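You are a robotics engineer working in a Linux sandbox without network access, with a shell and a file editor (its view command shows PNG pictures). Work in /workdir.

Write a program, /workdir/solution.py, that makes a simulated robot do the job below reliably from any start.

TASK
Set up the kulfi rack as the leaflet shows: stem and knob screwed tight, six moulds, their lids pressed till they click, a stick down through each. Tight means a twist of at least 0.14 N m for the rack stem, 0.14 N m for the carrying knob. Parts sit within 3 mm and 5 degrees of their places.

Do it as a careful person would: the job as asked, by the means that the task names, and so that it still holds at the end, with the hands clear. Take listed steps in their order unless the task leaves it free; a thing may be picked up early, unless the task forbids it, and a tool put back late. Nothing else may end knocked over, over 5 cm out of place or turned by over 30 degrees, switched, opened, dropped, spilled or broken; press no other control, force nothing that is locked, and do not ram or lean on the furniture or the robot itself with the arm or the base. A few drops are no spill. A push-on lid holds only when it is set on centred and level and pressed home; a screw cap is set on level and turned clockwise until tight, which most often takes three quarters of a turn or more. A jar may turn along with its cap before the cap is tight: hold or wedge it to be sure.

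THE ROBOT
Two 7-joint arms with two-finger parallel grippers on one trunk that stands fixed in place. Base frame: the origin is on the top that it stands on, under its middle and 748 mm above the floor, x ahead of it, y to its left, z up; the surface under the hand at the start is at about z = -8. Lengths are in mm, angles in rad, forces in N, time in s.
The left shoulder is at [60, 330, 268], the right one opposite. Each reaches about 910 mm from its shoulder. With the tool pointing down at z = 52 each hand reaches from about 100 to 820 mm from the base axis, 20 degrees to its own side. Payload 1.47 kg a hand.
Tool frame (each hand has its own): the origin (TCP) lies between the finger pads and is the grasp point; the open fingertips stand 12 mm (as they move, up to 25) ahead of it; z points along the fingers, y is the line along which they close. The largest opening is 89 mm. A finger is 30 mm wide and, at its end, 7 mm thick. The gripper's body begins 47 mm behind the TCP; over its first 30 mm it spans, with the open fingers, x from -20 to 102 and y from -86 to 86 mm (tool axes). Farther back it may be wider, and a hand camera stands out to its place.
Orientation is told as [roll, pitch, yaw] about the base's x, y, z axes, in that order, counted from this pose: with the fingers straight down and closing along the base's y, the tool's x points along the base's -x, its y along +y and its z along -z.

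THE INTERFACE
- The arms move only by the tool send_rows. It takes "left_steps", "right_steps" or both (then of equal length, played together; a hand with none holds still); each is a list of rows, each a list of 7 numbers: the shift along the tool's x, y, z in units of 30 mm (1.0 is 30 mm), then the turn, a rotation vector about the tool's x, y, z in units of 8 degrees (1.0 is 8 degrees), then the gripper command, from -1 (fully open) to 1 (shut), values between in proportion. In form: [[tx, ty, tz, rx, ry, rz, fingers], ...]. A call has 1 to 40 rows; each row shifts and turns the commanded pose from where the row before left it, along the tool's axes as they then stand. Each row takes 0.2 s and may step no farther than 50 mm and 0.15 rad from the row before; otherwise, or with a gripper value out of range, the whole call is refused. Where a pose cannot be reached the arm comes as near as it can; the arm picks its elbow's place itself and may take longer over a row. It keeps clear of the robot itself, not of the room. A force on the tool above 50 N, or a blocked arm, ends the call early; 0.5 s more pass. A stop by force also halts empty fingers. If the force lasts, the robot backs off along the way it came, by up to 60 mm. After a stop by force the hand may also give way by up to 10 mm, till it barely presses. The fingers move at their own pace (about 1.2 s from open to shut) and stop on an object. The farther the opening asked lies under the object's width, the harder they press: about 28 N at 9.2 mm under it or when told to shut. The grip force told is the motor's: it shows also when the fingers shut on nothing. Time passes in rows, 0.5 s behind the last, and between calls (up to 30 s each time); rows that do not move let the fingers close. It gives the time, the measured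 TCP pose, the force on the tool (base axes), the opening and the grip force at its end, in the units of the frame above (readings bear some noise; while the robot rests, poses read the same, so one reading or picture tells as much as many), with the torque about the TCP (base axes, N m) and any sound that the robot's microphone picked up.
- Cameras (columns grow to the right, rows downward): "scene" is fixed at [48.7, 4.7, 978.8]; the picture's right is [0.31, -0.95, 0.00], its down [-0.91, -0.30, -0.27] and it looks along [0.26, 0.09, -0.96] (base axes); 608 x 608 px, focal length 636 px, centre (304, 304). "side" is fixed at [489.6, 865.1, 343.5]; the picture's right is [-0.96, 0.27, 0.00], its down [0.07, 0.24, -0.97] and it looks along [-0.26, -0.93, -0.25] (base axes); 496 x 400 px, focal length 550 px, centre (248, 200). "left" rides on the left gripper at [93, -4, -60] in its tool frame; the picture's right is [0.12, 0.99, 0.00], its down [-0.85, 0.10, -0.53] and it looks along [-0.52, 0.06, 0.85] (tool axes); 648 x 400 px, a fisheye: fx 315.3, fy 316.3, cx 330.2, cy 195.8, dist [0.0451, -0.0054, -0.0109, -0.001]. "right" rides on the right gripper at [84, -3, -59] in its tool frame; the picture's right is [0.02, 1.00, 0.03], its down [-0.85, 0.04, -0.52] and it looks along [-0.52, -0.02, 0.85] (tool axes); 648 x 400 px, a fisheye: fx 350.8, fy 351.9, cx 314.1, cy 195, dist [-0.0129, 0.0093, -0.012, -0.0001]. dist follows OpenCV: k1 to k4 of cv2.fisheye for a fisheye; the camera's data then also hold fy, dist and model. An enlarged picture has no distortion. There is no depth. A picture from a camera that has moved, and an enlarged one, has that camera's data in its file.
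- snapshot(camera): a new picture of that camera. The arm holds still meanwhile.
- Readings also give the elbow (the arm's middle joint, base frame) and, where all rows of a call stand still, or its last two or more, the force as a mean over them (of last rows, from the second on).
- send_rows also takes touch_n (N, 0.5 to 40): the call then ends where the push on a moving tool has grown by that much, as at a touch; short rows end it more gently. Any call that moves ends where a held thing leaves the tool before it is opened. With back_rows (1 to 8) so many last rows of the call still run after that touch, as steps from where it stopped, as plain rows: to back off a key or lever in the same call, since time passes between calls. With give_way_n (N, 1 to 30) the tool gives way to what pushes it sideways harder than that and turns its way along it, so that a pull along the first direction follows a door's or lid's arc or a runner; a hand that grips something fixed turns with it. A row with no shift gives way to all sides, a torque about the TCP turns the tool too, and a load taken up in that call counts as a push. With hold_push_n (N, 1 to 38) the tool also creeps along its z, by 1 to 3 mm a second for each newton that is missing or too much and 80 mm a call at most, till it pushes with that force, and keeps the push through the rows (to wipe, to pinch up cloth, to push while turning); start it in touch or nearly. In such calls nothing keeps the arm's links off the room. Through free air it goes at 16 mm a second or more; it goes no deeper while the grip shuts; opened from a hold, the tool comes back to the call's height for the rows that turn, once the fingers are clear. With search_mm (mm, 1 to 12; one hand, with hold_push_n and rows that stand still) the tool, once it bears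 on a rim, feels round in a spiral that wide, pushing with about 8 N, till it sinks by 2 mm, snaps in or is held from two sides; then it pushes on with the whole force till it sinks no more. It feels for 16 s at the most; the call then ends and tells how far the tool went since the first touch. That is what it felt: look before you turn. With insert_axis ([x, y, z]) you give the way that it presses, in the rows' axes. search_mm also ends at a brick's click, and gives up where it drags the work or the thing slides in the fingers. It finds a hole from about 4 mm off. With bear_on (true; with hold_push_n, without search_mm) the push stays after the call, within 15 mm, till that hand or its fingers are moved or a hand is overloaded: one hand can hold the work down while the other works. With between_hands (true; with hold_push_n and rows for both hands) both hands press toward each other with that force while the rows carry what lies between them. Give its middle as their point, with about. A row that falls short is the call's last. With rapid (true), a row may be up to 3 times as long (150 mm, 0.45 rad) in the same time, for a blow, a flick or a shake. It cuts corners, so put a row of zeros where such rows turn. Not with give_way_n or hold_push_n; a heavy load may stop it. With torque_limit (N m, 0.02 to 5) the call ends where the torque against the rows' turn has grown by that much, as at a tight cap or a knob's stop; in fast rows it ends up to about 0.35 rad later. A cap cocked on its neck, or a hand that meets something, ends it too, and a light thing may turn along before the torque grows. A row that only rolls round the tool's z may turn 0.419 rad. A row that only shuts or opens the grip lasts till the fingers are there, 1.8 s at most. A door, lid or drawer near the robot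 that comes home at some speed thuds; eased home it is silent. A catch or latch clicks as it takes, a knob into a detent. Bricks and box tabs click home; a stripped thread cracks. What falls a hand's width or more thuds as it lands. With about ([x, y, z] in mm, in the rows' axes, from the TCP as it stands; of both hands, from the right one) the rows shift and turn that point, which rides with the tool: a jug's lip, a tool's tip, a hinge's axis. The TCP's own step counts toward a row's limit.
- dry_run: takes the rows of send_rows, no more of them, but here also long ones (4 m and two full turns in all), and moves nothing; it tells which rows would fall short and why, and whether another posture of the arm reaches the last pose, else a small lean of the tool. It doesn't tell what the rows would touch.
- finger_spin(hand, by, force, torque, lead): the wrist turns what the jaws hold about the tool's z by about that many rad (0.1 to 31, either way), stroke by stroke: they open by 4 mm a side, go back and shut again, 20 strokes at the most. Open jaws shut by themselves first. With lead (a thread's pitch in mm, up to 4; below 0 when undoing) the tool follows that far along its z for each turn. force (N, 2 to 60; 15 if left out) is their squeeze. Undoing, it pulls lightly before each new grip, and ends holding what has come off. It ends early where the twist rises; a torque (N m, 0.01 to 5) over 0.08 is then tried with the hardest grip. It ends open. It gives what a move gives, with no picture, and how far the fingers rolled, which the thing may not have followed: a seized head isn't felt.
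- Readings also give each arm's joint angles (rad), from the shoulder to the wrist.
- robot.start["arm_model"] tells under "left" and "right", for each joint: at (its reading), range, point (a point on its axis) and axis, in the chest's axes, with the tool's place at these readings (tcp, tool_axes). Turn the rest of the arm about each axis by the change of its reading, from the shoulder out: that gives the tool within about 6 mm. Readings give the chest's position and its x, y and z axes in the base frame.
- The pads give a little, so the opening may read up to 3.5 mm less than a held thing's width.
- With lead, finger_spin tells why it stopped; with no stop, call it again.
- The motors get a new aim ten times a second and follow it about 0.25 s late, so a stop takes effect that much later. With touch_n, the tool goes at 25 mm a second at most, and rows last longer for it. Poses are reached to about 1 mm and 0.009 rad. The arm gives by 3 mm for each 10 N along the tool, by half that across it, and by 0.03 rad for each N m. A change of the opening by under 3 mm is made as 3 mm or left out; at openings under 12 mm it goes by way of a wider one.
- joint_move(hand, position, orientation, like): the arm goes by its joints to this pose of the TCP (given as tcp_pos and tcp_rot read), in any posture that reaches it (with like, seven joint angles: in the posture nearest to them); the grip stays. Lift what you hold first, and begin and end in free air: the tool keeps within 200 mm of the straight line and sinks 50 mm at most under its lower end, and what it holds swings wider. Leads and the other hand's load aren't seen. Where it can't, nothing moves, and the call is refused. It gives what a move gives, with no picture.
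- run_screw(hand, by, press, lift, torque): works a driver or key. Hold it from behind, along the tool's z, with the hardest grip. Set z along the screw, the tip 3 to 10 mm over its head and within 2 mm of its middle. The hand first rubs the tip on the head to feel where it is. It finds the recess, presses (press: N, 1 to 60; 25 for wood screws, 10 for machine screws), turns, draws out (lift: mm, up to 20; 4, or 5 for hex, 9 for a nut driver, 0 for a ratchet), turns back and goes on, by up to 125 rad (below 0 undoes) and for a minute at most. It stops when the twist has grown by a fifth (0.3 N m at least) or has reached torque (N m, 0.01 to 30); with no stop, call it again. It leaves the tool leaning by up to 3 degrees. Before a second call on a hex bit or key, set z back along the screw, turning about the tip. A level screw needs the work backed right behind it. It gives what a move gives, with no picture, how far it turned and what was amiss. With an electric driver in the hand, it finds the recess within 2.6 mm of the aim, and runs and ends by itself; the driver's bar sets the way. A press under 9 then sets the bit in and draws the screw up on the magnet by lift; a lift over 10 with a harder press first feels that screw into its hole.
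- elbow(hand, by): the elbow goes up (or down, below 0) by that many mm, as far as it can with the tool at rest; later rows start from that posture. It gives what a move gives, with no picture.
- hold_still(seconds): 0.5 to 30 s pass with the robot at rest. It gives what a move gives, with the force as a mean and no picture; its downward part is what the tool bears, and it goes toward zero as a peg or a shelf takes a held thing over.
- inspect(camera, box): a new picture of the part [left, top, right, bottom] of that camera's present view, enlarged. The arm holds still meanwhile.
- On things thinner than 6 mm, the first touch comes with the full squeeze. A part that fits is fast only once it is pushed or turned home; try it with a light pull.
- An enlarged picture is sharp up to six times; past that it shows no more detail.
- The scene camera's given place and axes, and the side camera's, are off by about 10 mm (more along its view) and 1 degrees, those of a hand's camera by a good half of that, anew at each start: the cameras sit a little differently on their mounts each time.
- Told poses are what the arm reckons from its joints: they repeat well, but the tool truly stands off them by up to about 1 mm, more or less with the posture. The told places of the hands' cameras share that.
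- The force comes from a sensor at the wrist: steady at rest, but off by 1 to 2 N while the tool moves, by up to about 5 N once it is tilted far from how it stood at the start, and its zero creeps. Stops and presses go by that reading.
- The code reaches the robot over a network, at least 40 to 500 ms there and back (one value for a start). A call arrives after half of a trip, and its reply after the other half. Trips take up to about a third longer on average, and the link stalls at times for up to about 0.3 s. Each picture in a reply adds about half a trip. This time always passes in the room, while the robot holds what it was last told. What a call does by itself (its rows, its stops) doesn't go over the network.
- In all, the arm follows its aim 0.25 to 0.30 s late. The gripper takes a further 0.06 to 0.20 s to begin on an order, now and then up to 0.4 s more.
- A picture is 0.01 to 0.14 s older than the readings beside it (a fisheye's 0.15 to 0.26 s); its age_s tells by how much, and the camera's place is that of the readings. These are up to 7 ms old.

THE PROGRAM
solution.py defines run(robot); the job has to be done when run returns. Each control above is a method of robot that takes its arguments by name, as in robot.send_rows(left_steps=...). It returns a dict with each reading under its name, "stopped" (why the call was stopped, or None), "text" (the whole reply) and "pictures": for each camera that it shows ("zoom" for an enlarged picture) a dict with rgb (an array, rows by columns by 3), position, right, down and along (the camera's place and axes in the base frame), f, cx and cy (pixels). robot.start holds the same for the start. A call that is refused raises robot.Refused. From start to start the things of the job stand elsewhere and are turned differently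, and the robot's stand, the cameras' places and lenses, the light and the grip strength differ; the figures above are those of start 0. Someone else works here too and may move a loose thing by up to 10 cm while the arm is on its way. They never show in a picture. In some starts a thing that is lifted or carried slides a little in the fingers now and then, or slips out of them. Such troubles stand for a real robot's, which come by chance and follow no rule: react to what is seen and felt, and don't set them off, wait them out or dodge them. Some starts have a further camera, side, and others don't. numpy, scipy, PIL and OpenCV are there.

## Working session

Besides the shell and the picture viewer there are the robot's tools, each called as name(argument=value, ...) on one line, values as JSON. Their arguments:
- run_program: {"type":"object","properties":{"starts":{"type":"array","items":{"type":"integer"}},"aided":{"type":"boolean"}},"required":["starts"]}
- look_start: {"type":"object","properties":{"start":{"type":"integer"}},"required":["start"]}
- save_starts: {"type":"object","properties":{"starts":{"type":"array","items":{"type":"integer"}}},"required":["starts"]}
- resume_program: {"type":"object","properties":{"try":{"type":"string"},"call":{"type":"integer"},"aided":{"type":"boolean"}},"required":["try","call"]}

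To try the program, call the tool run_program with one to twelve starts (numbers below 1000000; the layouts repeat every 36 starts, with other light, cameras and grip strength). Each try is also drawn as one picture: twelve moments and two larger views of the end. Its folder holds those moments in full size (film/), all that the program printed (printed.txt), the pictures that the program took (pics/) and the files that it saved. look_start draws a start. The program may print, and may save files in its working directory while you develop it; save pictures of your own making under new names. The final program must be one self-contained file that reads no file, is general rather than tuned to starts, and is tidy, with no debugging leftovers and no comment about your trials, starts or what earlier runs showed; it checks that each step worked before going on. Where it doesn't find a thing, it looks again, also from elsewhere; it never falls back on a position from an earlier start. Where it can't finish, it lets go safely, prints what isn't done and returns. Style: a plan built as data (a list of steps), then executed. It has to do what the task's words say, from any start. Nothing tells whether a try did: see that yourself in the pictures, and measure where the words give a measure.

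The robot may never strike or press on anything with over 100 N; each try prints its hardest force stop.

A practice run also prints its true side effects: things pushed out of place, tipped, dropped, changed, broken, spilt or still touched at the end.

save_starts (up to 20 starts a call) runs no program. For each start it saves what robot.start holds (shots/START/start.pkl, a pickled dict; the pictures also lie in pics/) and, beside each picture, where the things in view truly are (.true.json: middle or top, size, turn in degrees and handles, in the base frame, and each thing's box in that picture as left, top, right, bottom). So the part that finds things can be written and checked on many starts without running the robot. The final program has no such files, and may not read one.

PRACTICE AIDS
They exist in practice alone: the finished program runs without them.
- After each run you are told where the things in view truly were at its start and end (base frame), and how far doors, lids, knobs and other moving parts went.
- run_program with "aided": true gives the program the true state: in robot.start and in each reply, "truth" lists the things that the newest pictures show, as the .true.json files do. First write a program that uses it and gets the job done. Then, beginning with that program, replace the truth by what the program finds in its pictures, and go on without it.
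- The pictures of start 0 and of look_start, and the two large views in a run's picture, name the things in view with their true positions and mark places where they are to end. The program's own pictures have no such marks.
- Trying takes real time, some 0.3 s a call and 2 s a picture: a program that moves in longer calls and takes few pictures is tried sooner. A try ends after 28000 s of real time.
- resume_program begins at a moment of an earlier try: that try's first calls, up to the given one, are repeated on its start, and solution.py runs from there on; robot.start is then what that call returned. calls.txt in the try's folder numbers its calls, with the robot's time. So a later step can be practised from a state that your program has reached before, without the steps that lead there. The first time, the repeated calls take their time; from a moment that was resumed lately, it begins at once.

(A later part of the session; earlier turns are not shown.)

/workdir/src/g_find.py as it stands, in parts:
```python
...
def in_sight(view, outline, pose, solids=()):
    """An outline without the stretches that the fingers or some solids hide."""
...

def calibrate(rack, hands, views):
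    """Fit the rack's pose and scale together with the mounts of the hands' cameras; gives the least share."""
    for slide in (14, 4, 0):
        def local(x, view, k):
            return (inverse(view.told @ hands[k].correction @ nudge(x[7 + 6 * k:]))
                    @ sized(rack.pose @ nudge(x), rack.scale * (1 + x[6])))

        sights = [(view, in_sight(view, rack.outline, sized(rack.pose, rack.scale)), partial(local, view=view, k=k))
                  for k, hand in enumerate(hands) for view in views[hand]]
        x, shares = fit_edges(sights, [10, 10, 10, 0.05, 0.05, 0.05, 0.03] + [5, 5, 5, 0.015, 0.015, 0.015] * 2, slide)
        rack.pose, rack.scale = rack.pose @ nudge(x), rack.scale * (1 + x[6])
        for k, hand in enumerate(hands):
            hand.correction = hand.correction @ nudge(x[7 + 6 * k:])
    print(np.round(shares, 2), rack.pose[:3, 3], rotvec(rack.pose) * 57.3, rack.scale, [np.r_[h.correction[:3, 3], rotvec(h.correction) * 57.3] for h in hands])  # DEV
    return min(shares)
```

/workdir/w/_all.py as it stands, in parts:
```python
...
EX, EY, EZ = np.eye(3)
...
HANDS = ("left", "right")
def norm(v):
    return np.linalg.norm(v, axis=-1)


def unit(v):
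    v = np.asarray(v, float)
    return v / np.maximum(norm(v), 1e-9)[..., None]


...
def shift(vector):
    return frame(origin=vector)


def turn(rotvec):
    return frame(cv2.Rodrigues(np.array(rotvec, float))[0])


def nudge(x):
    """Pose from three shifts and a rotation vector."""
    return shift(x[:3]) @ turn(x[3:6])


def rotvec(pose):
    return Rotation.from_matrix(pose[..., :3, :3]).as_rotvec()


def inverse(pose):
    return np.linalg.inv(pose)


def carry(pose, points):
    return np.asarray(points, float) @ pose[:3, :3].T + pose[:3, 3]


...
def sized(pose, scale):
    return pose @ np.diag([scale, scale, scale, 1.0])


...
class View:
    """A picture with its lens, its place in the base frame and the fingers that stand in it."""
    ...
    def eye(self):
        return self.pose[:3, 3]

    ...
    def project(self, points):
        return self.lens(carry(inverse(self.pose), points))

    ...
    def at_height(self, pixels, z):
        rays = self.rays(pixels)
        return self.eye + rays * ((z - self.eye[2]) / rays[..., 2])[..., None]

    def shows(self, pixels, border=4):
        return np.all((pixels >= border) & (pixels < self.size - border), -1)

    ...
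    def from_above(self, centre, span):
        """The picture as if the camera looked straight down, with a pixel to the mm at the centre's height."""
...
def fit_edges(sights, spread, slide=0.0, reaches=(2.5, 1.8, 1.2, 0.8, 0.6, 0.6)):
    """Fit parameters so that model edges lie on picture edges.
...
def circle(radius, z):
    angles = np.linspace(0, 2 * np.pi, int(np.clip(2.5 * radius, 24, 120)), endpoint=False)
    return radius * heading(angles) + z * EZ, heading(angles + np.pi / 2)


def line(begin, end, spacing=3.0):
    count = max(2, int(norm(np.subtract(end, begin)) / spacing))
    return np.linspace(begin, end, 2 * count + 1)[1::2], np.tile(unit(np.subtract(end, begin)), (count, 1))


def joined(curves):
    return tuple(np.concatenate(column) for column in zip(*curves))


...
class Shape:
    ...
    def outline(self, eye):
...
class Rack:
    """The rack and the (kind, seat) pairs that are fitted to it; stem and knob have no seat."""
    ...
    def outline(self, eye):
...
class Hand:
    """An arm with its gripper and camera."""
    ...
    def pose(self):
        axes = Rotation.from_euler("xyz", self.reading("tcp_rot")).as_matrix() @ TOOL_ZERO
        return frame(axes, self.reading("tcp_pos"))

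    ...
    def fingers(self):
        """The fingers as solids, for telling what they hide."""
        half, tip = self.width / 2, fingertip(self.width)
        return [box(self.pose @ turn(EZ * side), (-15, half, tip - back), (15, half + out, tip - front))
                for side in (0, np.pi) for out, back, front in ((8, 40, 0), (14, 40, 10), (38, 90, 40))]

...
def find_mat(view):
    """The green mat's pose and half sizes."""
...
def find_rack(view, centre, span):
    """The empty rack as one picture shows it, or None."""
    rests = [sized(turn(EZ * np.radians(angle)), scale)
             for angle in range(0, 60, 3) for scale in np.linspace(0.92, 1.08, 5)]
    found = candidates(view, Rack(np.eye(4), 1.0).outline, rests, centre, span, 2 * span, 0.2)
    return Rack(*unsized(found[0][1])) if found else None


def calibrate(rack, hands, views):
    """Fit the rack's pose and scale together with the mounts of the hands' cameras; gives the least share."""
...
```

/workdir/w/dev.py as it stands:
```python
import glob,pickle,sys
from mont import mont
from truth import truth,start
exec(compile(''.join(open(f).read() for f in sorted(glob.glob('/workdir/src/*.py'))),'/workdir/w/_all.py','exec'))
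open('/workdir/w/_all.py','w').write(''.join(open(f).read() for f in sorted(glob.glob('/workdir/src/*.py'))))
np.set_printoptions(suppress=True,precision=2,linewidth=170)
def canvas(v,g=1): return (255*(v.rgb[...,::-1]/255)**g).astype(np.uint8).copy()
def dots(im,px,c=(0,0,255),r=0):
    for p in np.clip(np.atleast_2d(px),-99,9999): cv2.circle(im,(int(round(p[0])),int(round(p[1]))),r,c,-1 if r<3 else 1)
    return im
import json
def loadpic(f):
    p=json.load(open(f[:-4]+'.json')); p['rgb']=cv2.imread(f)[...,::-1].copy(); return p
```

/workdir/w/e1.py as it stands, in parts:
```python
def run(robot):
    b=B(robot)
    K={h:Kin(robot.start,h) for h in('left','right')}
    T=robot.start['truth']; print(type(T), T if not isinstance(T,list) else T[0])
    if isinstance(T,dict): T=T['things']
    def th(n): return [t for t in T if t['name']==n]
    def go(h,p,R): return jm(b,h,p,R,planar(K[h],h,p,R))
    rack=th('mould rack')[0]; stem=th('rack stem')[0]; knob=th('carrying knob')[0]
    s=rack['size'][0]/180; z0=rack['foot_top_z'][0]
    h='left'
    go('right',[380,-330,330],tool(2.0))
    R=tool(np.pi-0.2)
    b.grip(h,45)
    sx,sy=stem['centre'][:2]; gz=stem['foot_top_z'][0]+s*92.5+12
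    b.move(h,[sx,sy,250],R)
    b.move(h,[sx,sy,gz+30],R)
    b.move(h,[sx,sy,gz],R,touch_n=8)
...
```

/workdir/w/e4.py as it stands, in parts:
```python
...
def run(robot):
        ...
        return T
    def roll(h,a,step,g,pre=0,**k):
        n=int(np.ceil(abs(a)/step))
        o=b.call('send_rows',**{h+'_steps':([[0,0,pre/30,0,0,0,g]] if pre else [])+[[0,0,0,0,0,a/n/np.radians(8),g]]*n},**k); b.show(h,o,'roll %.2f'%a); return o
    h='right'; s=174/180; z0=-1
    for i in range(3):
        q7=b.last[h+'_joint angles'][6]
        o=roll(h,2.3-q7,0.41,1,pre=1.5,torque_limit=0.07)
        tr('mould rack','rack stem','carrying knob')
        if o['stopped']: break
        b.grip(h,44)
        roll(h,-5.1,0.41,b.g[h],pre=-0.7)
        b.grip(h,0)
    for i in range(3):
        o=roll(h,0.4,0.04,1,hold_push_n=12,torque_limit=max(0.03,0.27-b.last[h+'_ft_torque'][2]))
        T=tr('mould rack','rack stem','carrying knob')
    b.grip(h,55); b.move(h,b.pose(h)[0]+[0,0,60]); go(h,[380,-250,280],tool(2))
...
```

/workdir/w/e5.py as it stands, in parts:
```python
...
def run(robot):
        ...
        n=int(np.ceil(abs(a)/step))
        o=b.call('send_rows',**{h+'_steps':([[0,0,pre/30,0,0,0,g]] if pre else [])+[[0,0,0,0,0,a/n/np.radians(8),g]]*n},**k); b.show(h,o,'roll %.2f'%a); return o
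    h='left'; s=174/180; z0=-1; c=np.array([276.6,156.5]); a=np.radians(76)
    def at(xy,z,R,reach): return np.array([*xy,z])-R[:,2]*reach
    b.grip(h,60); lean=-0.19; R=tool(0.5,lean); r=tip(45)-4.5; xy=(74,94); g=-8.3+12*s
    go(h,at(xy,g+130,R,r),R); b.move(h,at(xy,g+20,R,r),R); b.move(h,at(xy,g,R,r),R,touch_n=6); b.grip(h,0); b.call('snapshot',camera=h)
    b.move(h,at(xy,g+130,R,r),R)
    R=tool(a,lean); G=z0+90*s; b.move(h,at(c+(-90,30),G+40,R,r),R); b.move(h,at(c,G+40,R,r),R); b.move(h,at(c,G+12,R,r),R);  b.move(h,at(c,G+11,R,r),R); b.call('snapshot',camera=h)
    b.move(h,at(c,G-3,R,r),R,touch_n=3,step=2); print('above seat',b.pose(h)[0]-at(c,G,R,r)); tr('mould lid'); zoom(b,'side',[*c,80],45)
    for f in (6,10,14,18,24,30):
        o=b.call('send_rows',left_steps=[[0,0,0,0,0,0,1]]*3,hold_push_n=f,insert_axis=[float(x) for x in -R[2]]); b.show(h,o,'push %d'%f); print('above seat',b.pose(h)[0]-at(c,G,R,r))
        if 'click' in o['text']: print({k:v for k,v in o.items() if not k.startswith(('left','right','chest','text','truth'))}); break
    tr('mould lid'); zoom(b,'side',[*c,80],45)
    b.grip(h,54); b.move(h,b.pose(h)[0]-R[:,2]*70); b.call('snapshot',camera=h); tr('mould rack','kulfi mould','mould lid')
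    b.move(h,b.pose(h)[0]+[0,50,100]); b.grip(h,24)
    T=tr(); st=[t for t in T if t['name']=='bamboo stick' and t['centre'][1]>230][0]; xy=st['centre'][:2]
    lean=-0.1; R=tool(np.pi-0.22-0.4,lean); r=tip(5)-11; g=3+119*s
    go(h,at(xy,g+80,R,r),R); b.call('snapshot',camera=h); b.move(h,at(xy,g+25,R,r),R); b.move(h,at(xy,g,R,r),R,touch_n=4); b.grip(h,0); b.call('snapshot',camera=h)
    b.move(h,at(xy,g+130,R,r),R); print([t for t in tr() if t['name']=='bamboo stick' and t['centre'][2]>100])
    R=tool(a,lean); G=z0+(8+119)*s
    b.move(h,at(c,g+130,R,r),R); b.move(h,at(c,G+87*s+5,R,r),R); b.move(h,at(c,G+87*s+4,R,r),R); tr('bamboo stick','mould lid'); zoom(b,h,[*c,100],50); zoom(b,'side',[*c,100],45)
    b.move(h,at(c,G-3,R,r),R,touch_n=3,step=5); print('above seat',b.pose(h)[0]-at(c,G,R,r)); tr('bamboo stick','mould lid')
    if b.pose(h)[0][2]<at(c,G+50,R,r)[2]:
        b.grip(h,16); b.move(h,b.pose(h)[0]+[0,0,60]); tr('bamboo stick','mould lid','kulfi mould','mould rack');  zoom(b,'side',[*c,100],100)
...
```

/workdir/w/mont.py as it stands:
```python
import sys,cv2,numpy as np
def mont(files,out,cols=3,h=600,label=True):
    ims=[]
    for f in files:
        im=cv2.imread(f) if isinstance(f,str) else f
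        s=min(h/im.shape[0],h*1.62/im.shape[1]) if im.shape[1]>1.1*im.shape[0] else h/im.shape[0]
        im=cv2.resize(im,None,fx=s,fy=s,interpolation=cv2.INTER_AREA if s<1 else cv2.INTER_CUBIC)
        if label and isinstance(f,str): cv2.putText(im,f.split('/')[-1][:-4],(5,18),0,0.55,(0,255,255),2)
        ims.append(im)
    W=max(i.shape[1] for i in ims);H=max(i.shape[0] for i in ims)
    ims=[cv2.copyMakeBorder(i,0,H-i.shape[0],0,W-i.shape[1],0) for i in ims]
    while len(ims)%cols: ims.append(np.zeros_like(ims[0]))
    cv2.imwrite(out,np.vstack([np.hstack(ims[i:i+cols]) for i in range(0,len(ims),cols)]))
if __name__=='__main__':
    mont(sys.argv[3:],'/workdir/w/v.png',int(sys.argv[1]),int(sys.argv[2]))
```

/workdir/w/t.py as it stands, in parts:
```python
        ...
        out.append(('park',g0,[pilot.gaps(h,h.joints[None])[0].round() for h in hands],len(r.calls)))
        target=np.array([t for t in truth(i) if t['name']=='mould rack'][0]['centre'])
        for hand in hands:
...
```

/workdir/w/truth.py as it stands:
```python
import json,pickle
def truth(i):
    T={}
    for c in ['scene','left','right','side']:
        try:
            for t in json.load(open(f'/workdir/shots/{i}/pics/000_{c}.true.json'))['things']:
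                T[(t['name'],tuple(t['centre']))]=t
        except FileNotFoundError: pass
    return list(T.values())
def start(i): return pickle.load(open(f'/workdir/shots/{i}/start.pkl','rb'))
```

```bash
cd /workdir && cat >> w/dev.py <<'EOF'
def loadrun(name):
    """pictures of a run with the readings before them; states"""
    d=glob.glob('/workdir/runs/%s'%name)[0]; log,states=pickle.load(open(d+'/log.pkl','rb'))
    files=[f for f in sorted(glob.glob(d+'/pics/*.png'),key=lambda f:int(f.split('/')[-1].split('_')[0])) if not f.split('/')[-1].startswith('000')]
    out=[]; last=None
    for n,(name,k,o) in enumerate(log):
        if isinstance(o,str): continue
        if 'left_tcp_pos' in o: last=o
        if name in('snapshot','inspect'):
            out.append(dict(call=n+1,camera=k['camera'],zoom=name=='inspect',file=files[len(out)] if len(out)<len(files) else None,meta=list(o['pictures'].values())[0],readings=last,truth=o.get('truth')))
    return out,states,log
class FH:
    def __init__(s,r,name): s.link=type('L',(),dict(readings=r)); s.name=name
    reading=Hand.reading; pose=Hand.pose; width=Hand.width; fingers=Hand.fingers
def toview(p,st):
    pic=dict(p['meta'],rgb=cv2.imread(p['file'])[...,::-1].copy())
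    if p['camera'] not in HANDS: return View(pic)
    return View(pic,st['hands'][HANDS.index(p['camera'])]['correction'],FH(p['readings'],p['camera']).fingers())
def draw(im,v,outline,pose,c=(0,0,255)):
    pts,_=outline(carry(inverse(pose),v.eye)); return dots(im,v.project(carry(pose,pts)),c)
EOF
cd w && cat > t1.py <<'EOF'
from dev import *
P,S,_=loadrun('016_start0'); st=S[-1]; rack=Rack(*st['rack'])
ims=[]
for p in P:
    if p['zoom']:
        v=toview(p,st); ims.append(draw(canvas(v),v,rack.outline,sized(rack.pose,rack.scale))); print(v.size)
mont(ims[2:],'v.png',3,600)
EOF
python t1.py
```

```text
[648 648]
[648 648]
[648 648]
[648 648]
[648 648]
[648 648]
[648 648]
[648 648]
```

View /workdir/w/v.png

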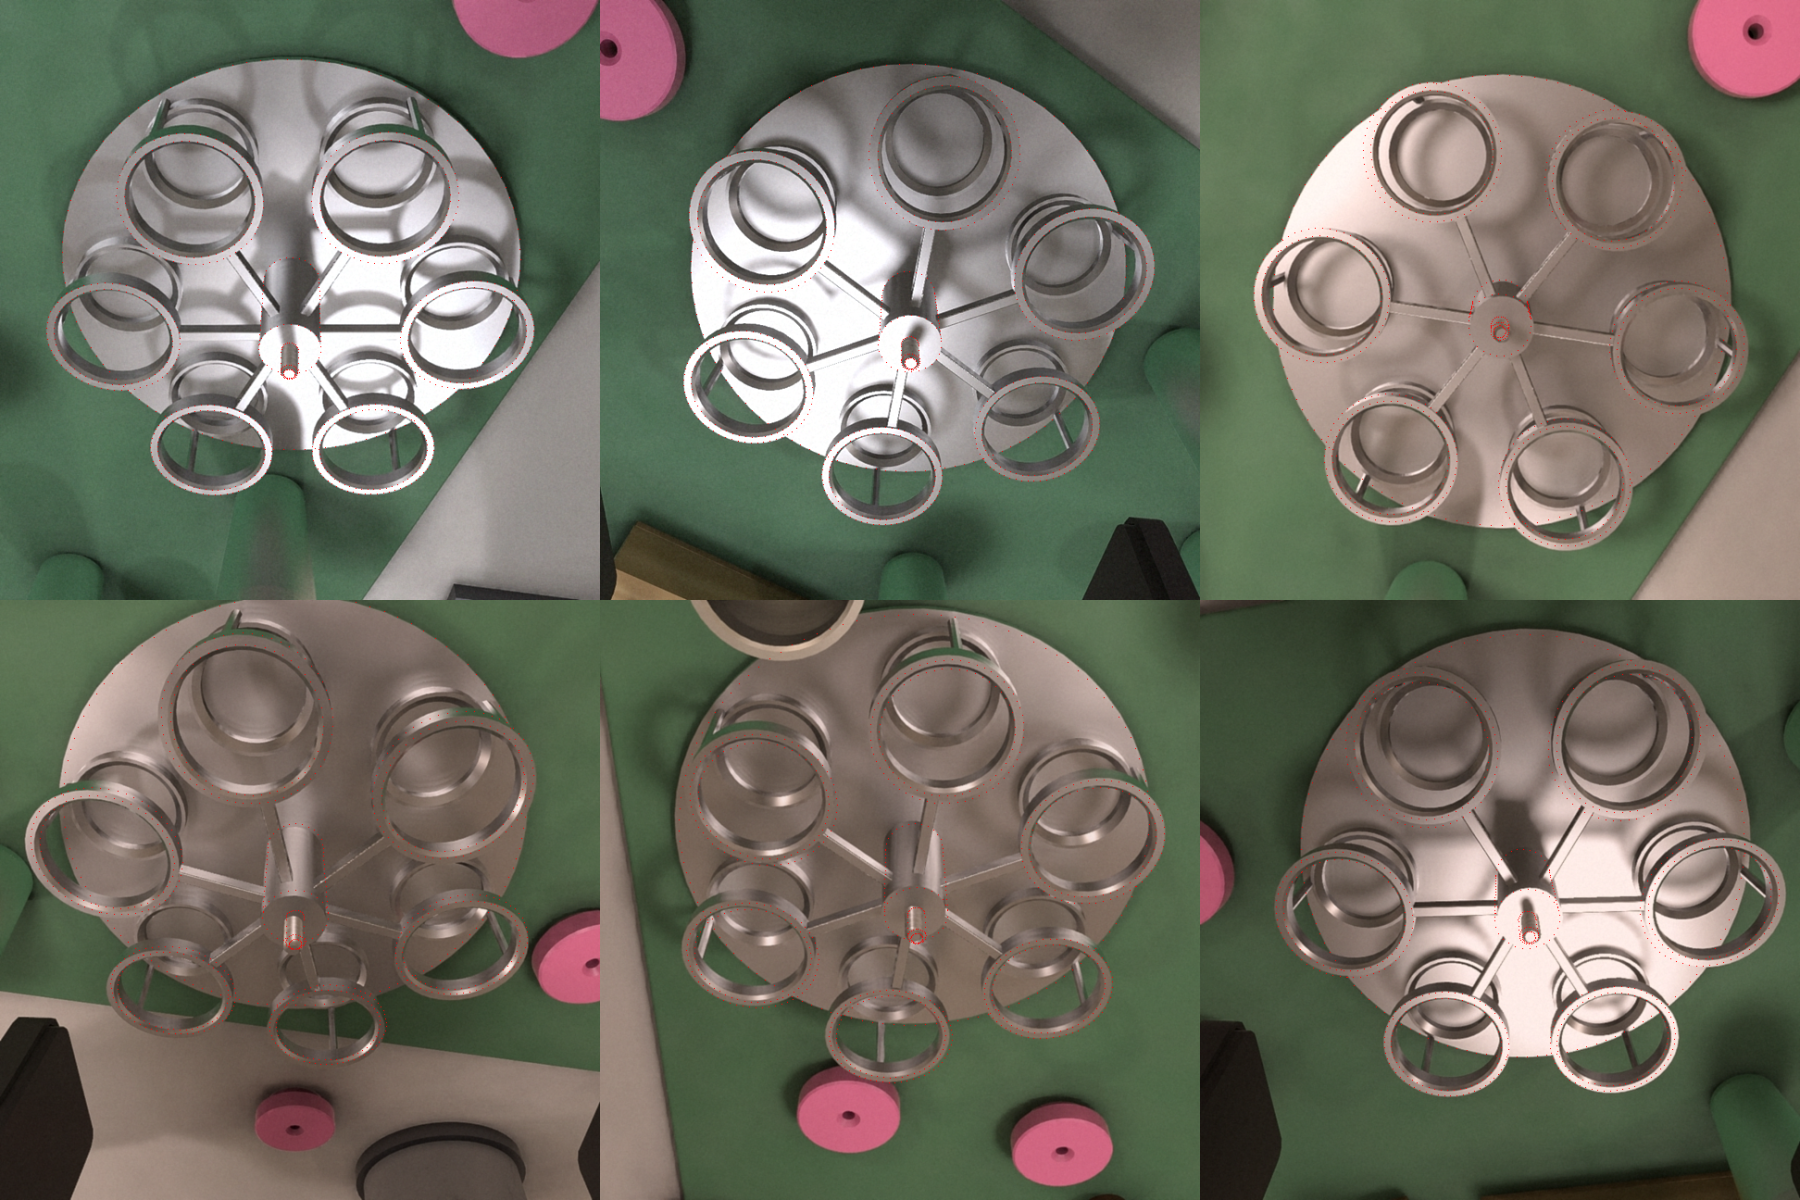

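```bash
cd /workdir/w && cat > t1.py <<'EOF'
from dev import *
import time
class H:
    def __init__(s): s.correction=np.eye(4)
for name in sys.argv[1:]:
    P,S,_=loadrun(name); st=S[-1]
    hands=[H(),H()]; z=dict(hands=[dict(correction=np.eye(4))]*2)
    views={h:[toview(p,z) for p in P if p['zoom'] and p['camera']==n][:4] for h,n in zip(hands,HANDS)}
    rack=find_rack(views[hands[0]][0],st['rack'][0][:3,3]+[20,10,30],70); print(rack.pose[:3,3],rack.scale)
    for k in range(3):
        t=time.time(); calibrate(rack,hands,views); print(time.time()-t)
EOF
python t1.py 016_start0 016_start7; python -c "
import pickle;print(pickle.load(open('cal3.pkl','rb')))"
```

```text
[253.54  87.16   0.  ] 0.9600000000000002
[0.78 0.82 0.85 0.85 0.4  0.29 0.22 0.46] [255.53  92.17  -2.31] [ 0.1   0.08 11.24] 0.9668604933190686 [array([-1.2 , -3.63,  0.25,  0.54,  0.5 , -0.57]), array([-3.56,  3.57,  5.65,  1.07, -0.03,  0.48])]
2.789562225341797
[0.24 0.24 0.67 0.74 0.81 0.79 0.79 0.86] [254.61  93.02  -2.18] [ 0.11  0.05 11.17] 0.9679592497172758 [array([ 0.49, -6.1 ,  0.09, -0.01,  0.35, -0.54]), array([-3.25,  0.12,  6.64,  0.33, -0.03,  0.25])]
2.6978437900543213
[0.24 0.24 0.67 0.75 0.81 0.79 0.8  0.86] [254.62  93.02  -2.18] [ 0.11  0.05 11.16] 0.9680189781948725 [array([ 0.51, -6.1 ,  0.07, -0.02,  0.35, -0.53]), array([-3.24,  0.13,  6.62,  0.33, -0.03,  0.27])]
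2.5088257789611816
[ 250.58 -108.29    0.  ] 0.9999999999999999
[0.74 0.46 0.87 0.81 0.81 0.73 0.69 0.79] [ 247.58 -113.29    7.15] [-0.09  0.07 52.72] 0.9605524392406943 [array([-2.41,  1.81,  1.56, -0.42, -0.23,  0.37]), array([-3.12, -2.08,  3.15,  0.68,  0.49,  0.11])]
2.5839335918426514
[0.74 0.46 0.87 0.81 0.81 0.73 0.68 0.79] [ 247.58 -113.3     7.15] [-0.09  0.07 52.71] 0.9605475673981626 [array([-2.42,  1.81,  1.57, -0.42, -0.23,  0.37]), array([-3.12, -2.08,  3.15,  0.68,  0.49,  0.12])]
2.9972612857818604
[0.74 0.46 0.87 0.81 0.81 0.73 0.69 0.79] [ 247.58 -113.3     7.15] [-0.09  0.07 52.71] 0.9605459532176763 [array([-2.42,  1.82,  1.57, -0.42, -0.23,  0.37]), array([-3.12, -2.08,  3.15,  0.68,  0.49,  0.11])]
2.98392915725708
(np.float64(63.27033962417513), array([[-1.03366311e-01,  9.94643225e-01,  5.11462974e-04,
         3.05800802e+02],
       [-9.94643356e-01, -1.03366308e-01, -3.33623627e-05,
        -5.20080186e+01],
       [ 1.96843912e-05, -5.12171793e-04,  9.99999869e-01,
         4.07305489e+01],
       [ 0.00000000e+00,  0.00000000e+00,  0.00000000e+00,
         1.00000000e+00]]), [array([[ 9.99881538e-01,  1.81078330e-03,  1.52850215e-02,
        -2.68866593e+00],
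       [-1.92563277e-03,  9.99970002e-01,  7.50248681e-03,
        -3.80124403e+00],
       [-1.52709776e-02, -7.53103138e-03,  9.99855030e-01,
        -6.89244799e+00],
       [ 0.00000000e+00,  0.00000000e+00,  0.00000000e+00,
         1.00000000e+00]]), array([[ 9.99926804e-01, -1.07797568e-02, -5.49396251e-03,
         4.52337570e-02],
       [ 1.07641834e-02,  9.99937985e-01, -2.85636457e-03,
        -2.13363351e+00],
       [ 5.52441272e-03,  2.79701747e-03,  9.99980829e-01,
         6.01275620e+00],
       [ 0.00000000e+00,  0.00000000e+00,  0.00000000e+00,
         1.00000000e+00]])])
```

```bash
cd /workdir && python - <<'EOF'
s=open('src/g_find.py').read()
i=s.index('def calibrate(')
s=s[:i]+'''def calibrate(rack, views):
    """Fit the rack together with the error in a camera's mount; gives that correction and each view's share.

    Each view may also be off a little by itself, as the arm's readings are.
    """
    correction = np.eye(4)
    spread = [10, 10, 10, 0.05, 0.05, 0.05, 0.03] + [4, 4, 4, 0.01, 0.01, 0.01] + [0.4] * 3 * len(views)

    def local(x, k):
        camera = views[k].told @ correction @ nudge(x[7:]) @ shift(x[13 + 3 * k:][:3])
        return inverse(camera) @ sized(rack.pose @ nudge(x), rack.scale * (1 + x[6]))

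    for slide in (14, 4, 2):
        x, shares = fit_edges([(view, in_sight(view, rack.outline, sized(rack.pose, rack.scale)), partial(local, k=k))
                               for k, view in enumerate(views)], spread, slide)
        rack.pose, rack.scale, correction = rack.pose @ nudge(x), rack.scale * (1 + x[6]), correction @ nudge(x[7:])
    print(np.round(shares, 2), rack.pose[:3, 3], rotvec(rack.pose) * 57.3, round(rack.scale, 4), correction[:3, 3], rotvec(correction) * 57.3, np.abs(x[13:]).max().round(2))  # DEV
    return correction, shares
'''
open('src/g_find.py','w').write(s)
EOF
cd w && cat > t1.py <<'EOF'
from dev import *
import time
for name in sys.argv[1:]:
    P,S,_=loadrun(name); st=S[-1]
    z=dict(hands=[dict(correction=np.eye(4))]*2)
    print(name,[ (t['centre'],t['size'],t['foot_top_z']) for t in truth(int(name.split('start')[1])) if t['name']=='mould rack'])
    for n in HANDS:
        views=[toview(p,z) for p in P if p['zoom'] and p['camera']==n][:4]
        rack=find_rack(views[0],st['rack'][0][:3,3]+[20,10,30],70)
        st['hands'][HANDS.index(n)]['correction']=calibrate(rack,views)[0]
    st['rack']=(rack.pose,rack.scale,[])
    pickle.dump((_,S),open('/workdir/runs/%s/log.pkl'%name,'wb'))
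EOF
time python t1.py 016_start0 016_start7 016_start18 016_start26; cd ../runs/016_start26/pics; python /workdir/w/mont.py 3 400 $(ls *_right.png *_left.png | grep -v ^000 | sort)
```

```text
016_start0 [([256.0, 92.0, 30.0], [174.0, 174.0, 62.0], [-1.0, 61.0])]
[0.77 0.81 0.85 0.86] [255.6   92.09  -1.69] [ 0.07  0.07 11.25] 0.9654 [-1.15 -3.04  0.08] [ 0.61  0.49 -0.57] 0.09
[0.82 0.8  0.8  0.85] [254.65  93.05  -1.7 ] [ 0.1   0.07 11.21] 0.9667 [-3.27  0.86  6.52] [ 0.46 -0.02  0.21] 0.17
016_start7 [([247.0, -113.0, 36.0], [173.0, 173.0, 62.0], [5.0, 67.0])]
[0.76 0.81 0.87 0.87] [ 247.34 -112.94    5.38] [-0.09  0.04 52.85] 0.9601 [-1.57  0.57  3.48] [-0.52 -0.39  0.22] 0.09
[0.82 0.77 0.72 0.79] [ 247.55 -113.4     6.29] [-0.05  0.06 52.52] 0.9623 [-3.31 -2.8   3.55] [0.6  0.54 0.32] 0.21
016_start18 [([204.0, 94.0, 28.0], [178.0, 178.0, 63.0], [-11.0, 66.0])]
[0.75 0.76 0.85 0.83] [207.16  93.52  -2.89] [-0.94 -4.22 20.58] 0.9855 [ 1.62 -1.68 -3.85] [ 0.06  0.18 -0.43] 0.16
[0.45 0.34 0.36 0.47] [205.91  94.34  -5.38] [ 0.12 -2.41 21.2 ] 0.9733 [ 1.07 -4.77  6.86] [-0.26  0.73 -0.51] 0.27
016_start26 [([323.0, 48.0, 29.0], [169.0, 169.0, 60.0], [-1.0, 59.0])]
[0.75 0.79 0.88 0.87] [323.18  48.26  -1.13] [ 0.05  0.01 26.21] 0.9396 [ 0.61 -0.59  1.84] [ 0.06  0.78 -0.2 ] 0.05
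[0.84 0.79 0.8  0.86] [323.    48.18  -0.47] [-0.02 -0.   26.16] 0.941 [-0.46 -3.93  1.12] [0.11 0.28 0.11] 0.15
real	0m27.062s
user	0m36.857s
sys	0m0.687s
```

View /workdir/w/v.png

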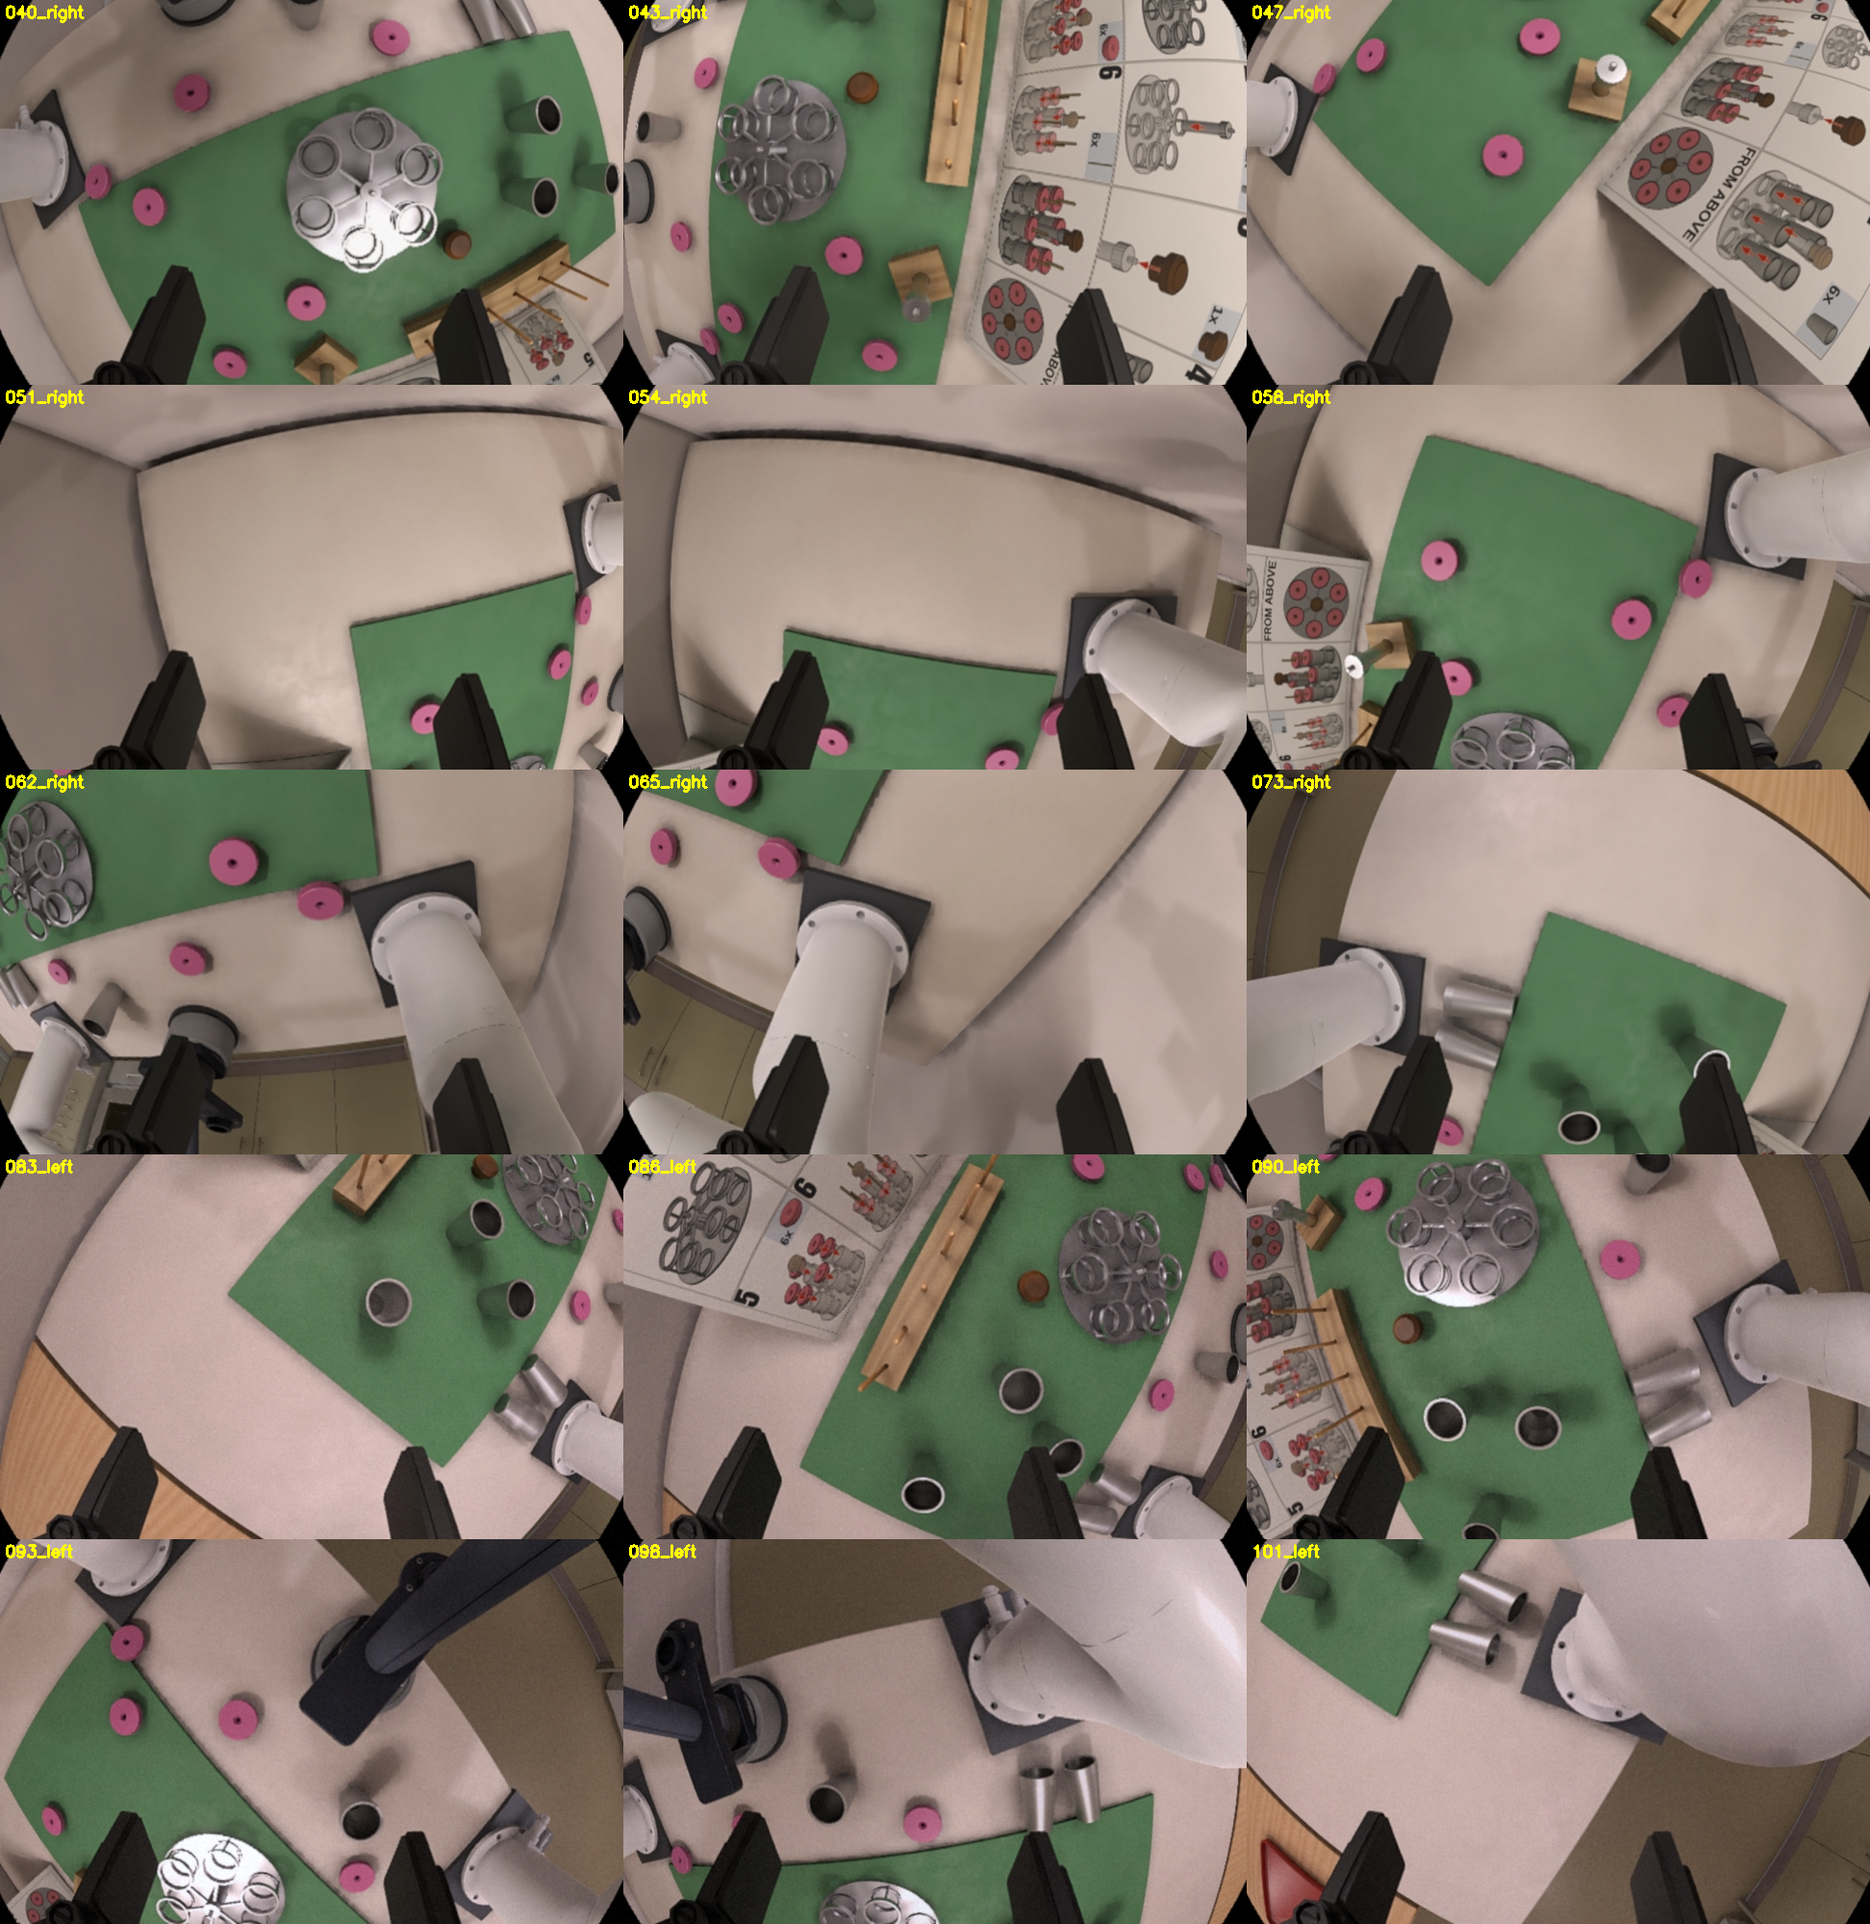

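```bash
cd /workdir/w && cat > t2.py <<'EOF'
from dev import *
im=np.full((900,1300,3),255,np.uint8)
def px(p): return (int(650-p[1]),int(350-p[0]))
cv2.rectangle(im,px((172,382)),px((-172,-382)),(0,160,0))
col={'mould rack':(0,0,0),'kulfi mould':(255,0,0),'bamboo stick':(0,180,255),'rack stem':(0,160,0),'carrying knob':(0,60,120),'mould lid':(255,0,255)}
for i in range(36):
    v=View(start(i)['pictures']['scene']); mat,half=find_mat(v); T=truth(i)
    r=find_rack(v,carry(mat,(-90,0,0)),220); tr=[t for t in T if t['name']=='mould rack'][0]['centre']
    d=np.array([*(tr[:2]-r.pose[:2,3]),0]); m2=shift(d)@mat
    for t in T:
        if t['name']!='mould lid': cv2.circle(im,px(carry(inverse(m2),t['centre'])),4,col.get(t['name'],(0,0,255)),-1)
    for b in [(0,0,0),(60,330,0),(60,-330,0)]: cv2.circle(im,px(carry(inverse(m2),b)),6,(128,128,128),1)
    R,G,B=np.moveaxis(v.smooth,2,0); m=((R>1.35*G)&(B>1.05*G)).astype(np.uint8); n,l,s,c=cv2.connectedComponentsWithStats(m)
    for k in range(1,n):
        if s[k,4]>350:
            p=carry(inverse(mat),v.at_height(c[k],15))
            if p[0]<175: cv2.circle(im,px(p),4,(255,0,255),-1)
    print(i,mat[:2,3].round(),np.degrees(rotvec(mat)[2]).round(),half.round(),round(r.scale,2),end=' | ')
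for x in range(-500,300,100): cv2.putText(im,str(x),px((x,640)),0,.4,(0,0,0))
for y in range(-600,601,100): cv2.putText(im,str(y),px((330,y)),0,.4,(0,0,0))
cv2.imwrite('v.png',im)
EOF
python t2.py
```

```text
0 [328.  77.] -12.0 [177. 381.] 0.96 | 1 [355.  33.] 2.0 [179. 383.] 1.0 | 2 [394.  66.] 4.0 [167. 372.] 0.96 | 3 [374. -48.] 9.0 [168. 372.] 0.96 | 4 [366.  33.] 8.0 [178. 370.] 1.08 | 5 [364.  37.] 7.0 [171. 394.] 1.04 | 6 [397.  48.] -13.0 [180. 396.] 0.92 | 7 [336. -72.] 15.0 [169. 390.] 0.96 | 8 [378.  33.] -5.0 [169. 400.] 1.08 | 9 [395. -77.] 14.0 [177. 369.] 0.96 | 10 [ 357. -145.] -2.0 [174. 395.] 0.96 | 11 [351.  -6.] -7.0 [175. 377.] 0.92 | 12 [ 342. -143.] 9.0 [173. 375.] 1.04 | 13 [421. -19.] 10.0 [172. 398.] 1.04 | 14 [343. -60.] -5.0 [167. 391.] 1.0 | 15 [385.  48.] -9.0 [170. 388.] 0.96 | 16 [364.  59.] 11.0 [180. 389.] 1.04 | 17 [383. -87.] 14.0 [171. 391.] 1.04 | 18 [400.  46.] -2.0 [166. 365.] 0.96 | 19 [401. -81.] 14.0 [170. 386.] 0.96 | 20 [ 371. -109.] 14.0 [178. 396.] 0.92 | 21 [333. -76.] 12.0 [170. 376.] 0.92 | 22 [352.  81.] 2.0 [166. 370.] 0.96 | 23 [337. -34.] -7.0 [170. 378.] 1.08 | 24 [400.  76.] -11.0 [173. 378.] 0.96 | 25 [360. -28.] 2.0 [168. 389.] 1.0 | 26 [376.  76.] -9.0 [175. 398.] 0.96 | 27 [311.  76.] -13.0 [176. 375.] 0.96 | 28 [370.  39.] -1.0 [176. 387.] 0.96 | 29 [385.  23.] 6.0 [175. 388.] 1.04 | 30 [391. -80.] -13.0 [175. 393.] 0.96 | 31 [303. -72.] 13.0 [177. 385.] 1.08 | 32 [354.   6.] -8.0 [164. 375.] 0.92 | 33 [355. 108.] -5.0 [166. 386.] 0.96 | 34 [393.  -0.] 9.0 [171. 374.] 1.0 | 35 [375. -73.] -0.0 [173. 402.] 1.04 | 
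```

View /workdir/w/v.png

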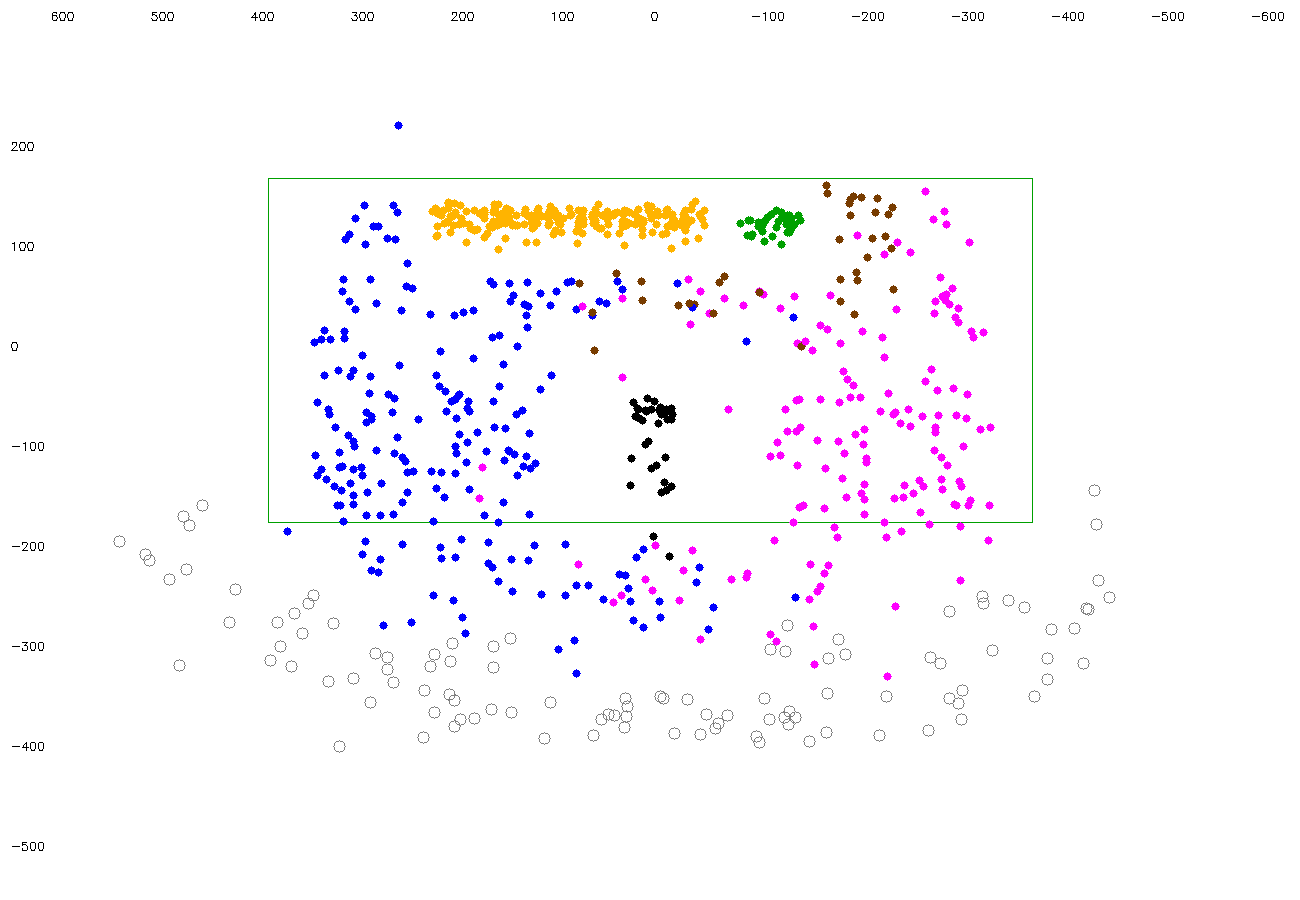

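```bash
cd /workdir/w && cat > t3.py <<'EOF'
from dev import *
def slab(h,top):
    def outline(eye):
        c=[(h[0],h[1]),(-h[0],h[1]),(-h[0],-h[1]),(h[0],-h[1])]; cur=[]
        for a,b in zip(c,c[1:]+c[:1]):
            cur.append(line((*a,top),(*b,top))); m=np.add(a,b)/2
            if (eye[:2]-m)@unit(m)>30: cur.append(line((*a,0),(*b,0)))
        return joined(cur)
    return outline
ims=[]
for i in (0,7,18,26):
    P,S,_=loadrun('016_start%d'%i); st=S[-1]; T=truth(i); s=[t for t in T if t['name']=='mould rack'][0]['size'][0]/180
    sticks=np.array([t['centre'] for t in T if 'stick' in t['name']]); sticks=sticks[np.argsort(sticks[:,1])]; stem=[t for t in T if 'stem' in t['name']][0]; z=stem['foot_top_z'][0]-4
    yaw=np.arctan2(*(sticks[-1]-sticks[0])[1::-1])-np.pi/2
    for c,h,yaws in ((sticks.mean(0),(20,140),[yaw]),(stem['centre'],(26,26),yaw+np.radians(np.arange(-45,45,7)))):
        best_=None
        for y in yaws:
            pose=sized(shift((*c[:2],z))@turn(EZ*y),s); o=slab(h,26)
            V=[toview(p,st) for p in P if not p['zoom'] and p['camera'] in (HANDS if i!=18 else ['left'])]; V=[v for v in V if v.shows(v.project(pose[:3,3]),30) and norm(v.eye-pose[:3,3])<480]
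            f=lambda x: pose@shift(x[:3])@turn(EZ*x[3])@np.diag([*(1+x[4:7]),1])
            x,sh=fit_edges([(v,in_sight(v,o,pose),lambda x,v=v:inverse(v.pose)@f(x)) for v in V],[5,5,.3,.1,.2,.2,.2],0,(8,6,4,3,2,2,1.5))
            if best_ is None or np.mean(sh)>best_[0]: best_=(np.mean(sh),x,f(x),y+x[3]-yaw)
        sh,x,F,dy=best_; print(i,round(s,3),round(sh,2),np.r_[h,26]*(1+x[4:7]),x[:3],np.degrees(dy).round())
        if h[1]>100: print(carry(inverse(F@np.diag([*(1/(1+x[4:7])),1])),sticks)[:,:2].T)
        if i in(0,26):
          for v in V[:3]:
            fl=v.from_above(np.array([*c[:2],z+25]),170); im=cv2.resize(canvas(fl),None,fx=2,fy=2,interpolation=cv2.INTER_CUBIC); ims.append(dots(im,fl.project(carry(F,o(carry(inverse(F),v.eye))[0]))*2+.5))
mont(ims,'v.png',4,480)
EOF
python t3.py
```

```text
0 0.967 0.48 [ 22.17 134.59  29.22] [-0.39 -0.9   0.03] 0.0
[[   0.52   -0.13    0.01    0.38    0.64    0.89]
 [-113.21  -67.77  -21.09   24.57   65.98  116.92]]
0 0.967 0.58 [29.81 29.86 25.49] [-0.53  1.47  0.  ] 12.0
7 0.961 0.62 [ 22.56 139.21  30.72] [-0.53  1.65  0.05] 0.0
[[   2.08    2.36   -2.66    1.69   -2.53    2.25]
 [-117.88  -71.15  -24.37   21.5    67.05  114.96]]
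7 0.961 0.77 [30.01 29.99 27.25] [-0.52 -1.26  0.02] -4.0
18 0.989 0.98 [ 22.91 136.21  26.73] [ 2.72 -0.62  0.  ] 0.0
[[  -2.77   -2.55   -2.33   -3.12   -2.9    -2.68]
 [-114.08  -68.18  -22.27   23.51   69.42  115.33]]
18 0.989 0.82 [29.75 29.67 25.88] [-0.13 -0.32  0.  ] 39.0
26 0.939 0.76 [ 22.77 135.47  28.98] [ 1.38 -2.01  0.01] 1.0
[[  -2.06   -2.42   -1.71   -2.07   -2.42    2.64]
 [-113.24  -67.14  -20.9    25.2    71.31  117.02]]
26 0.939 0.78 [30.01 30.22 25.79] [ 0.4  -0.01 -0.01] 25.0
```

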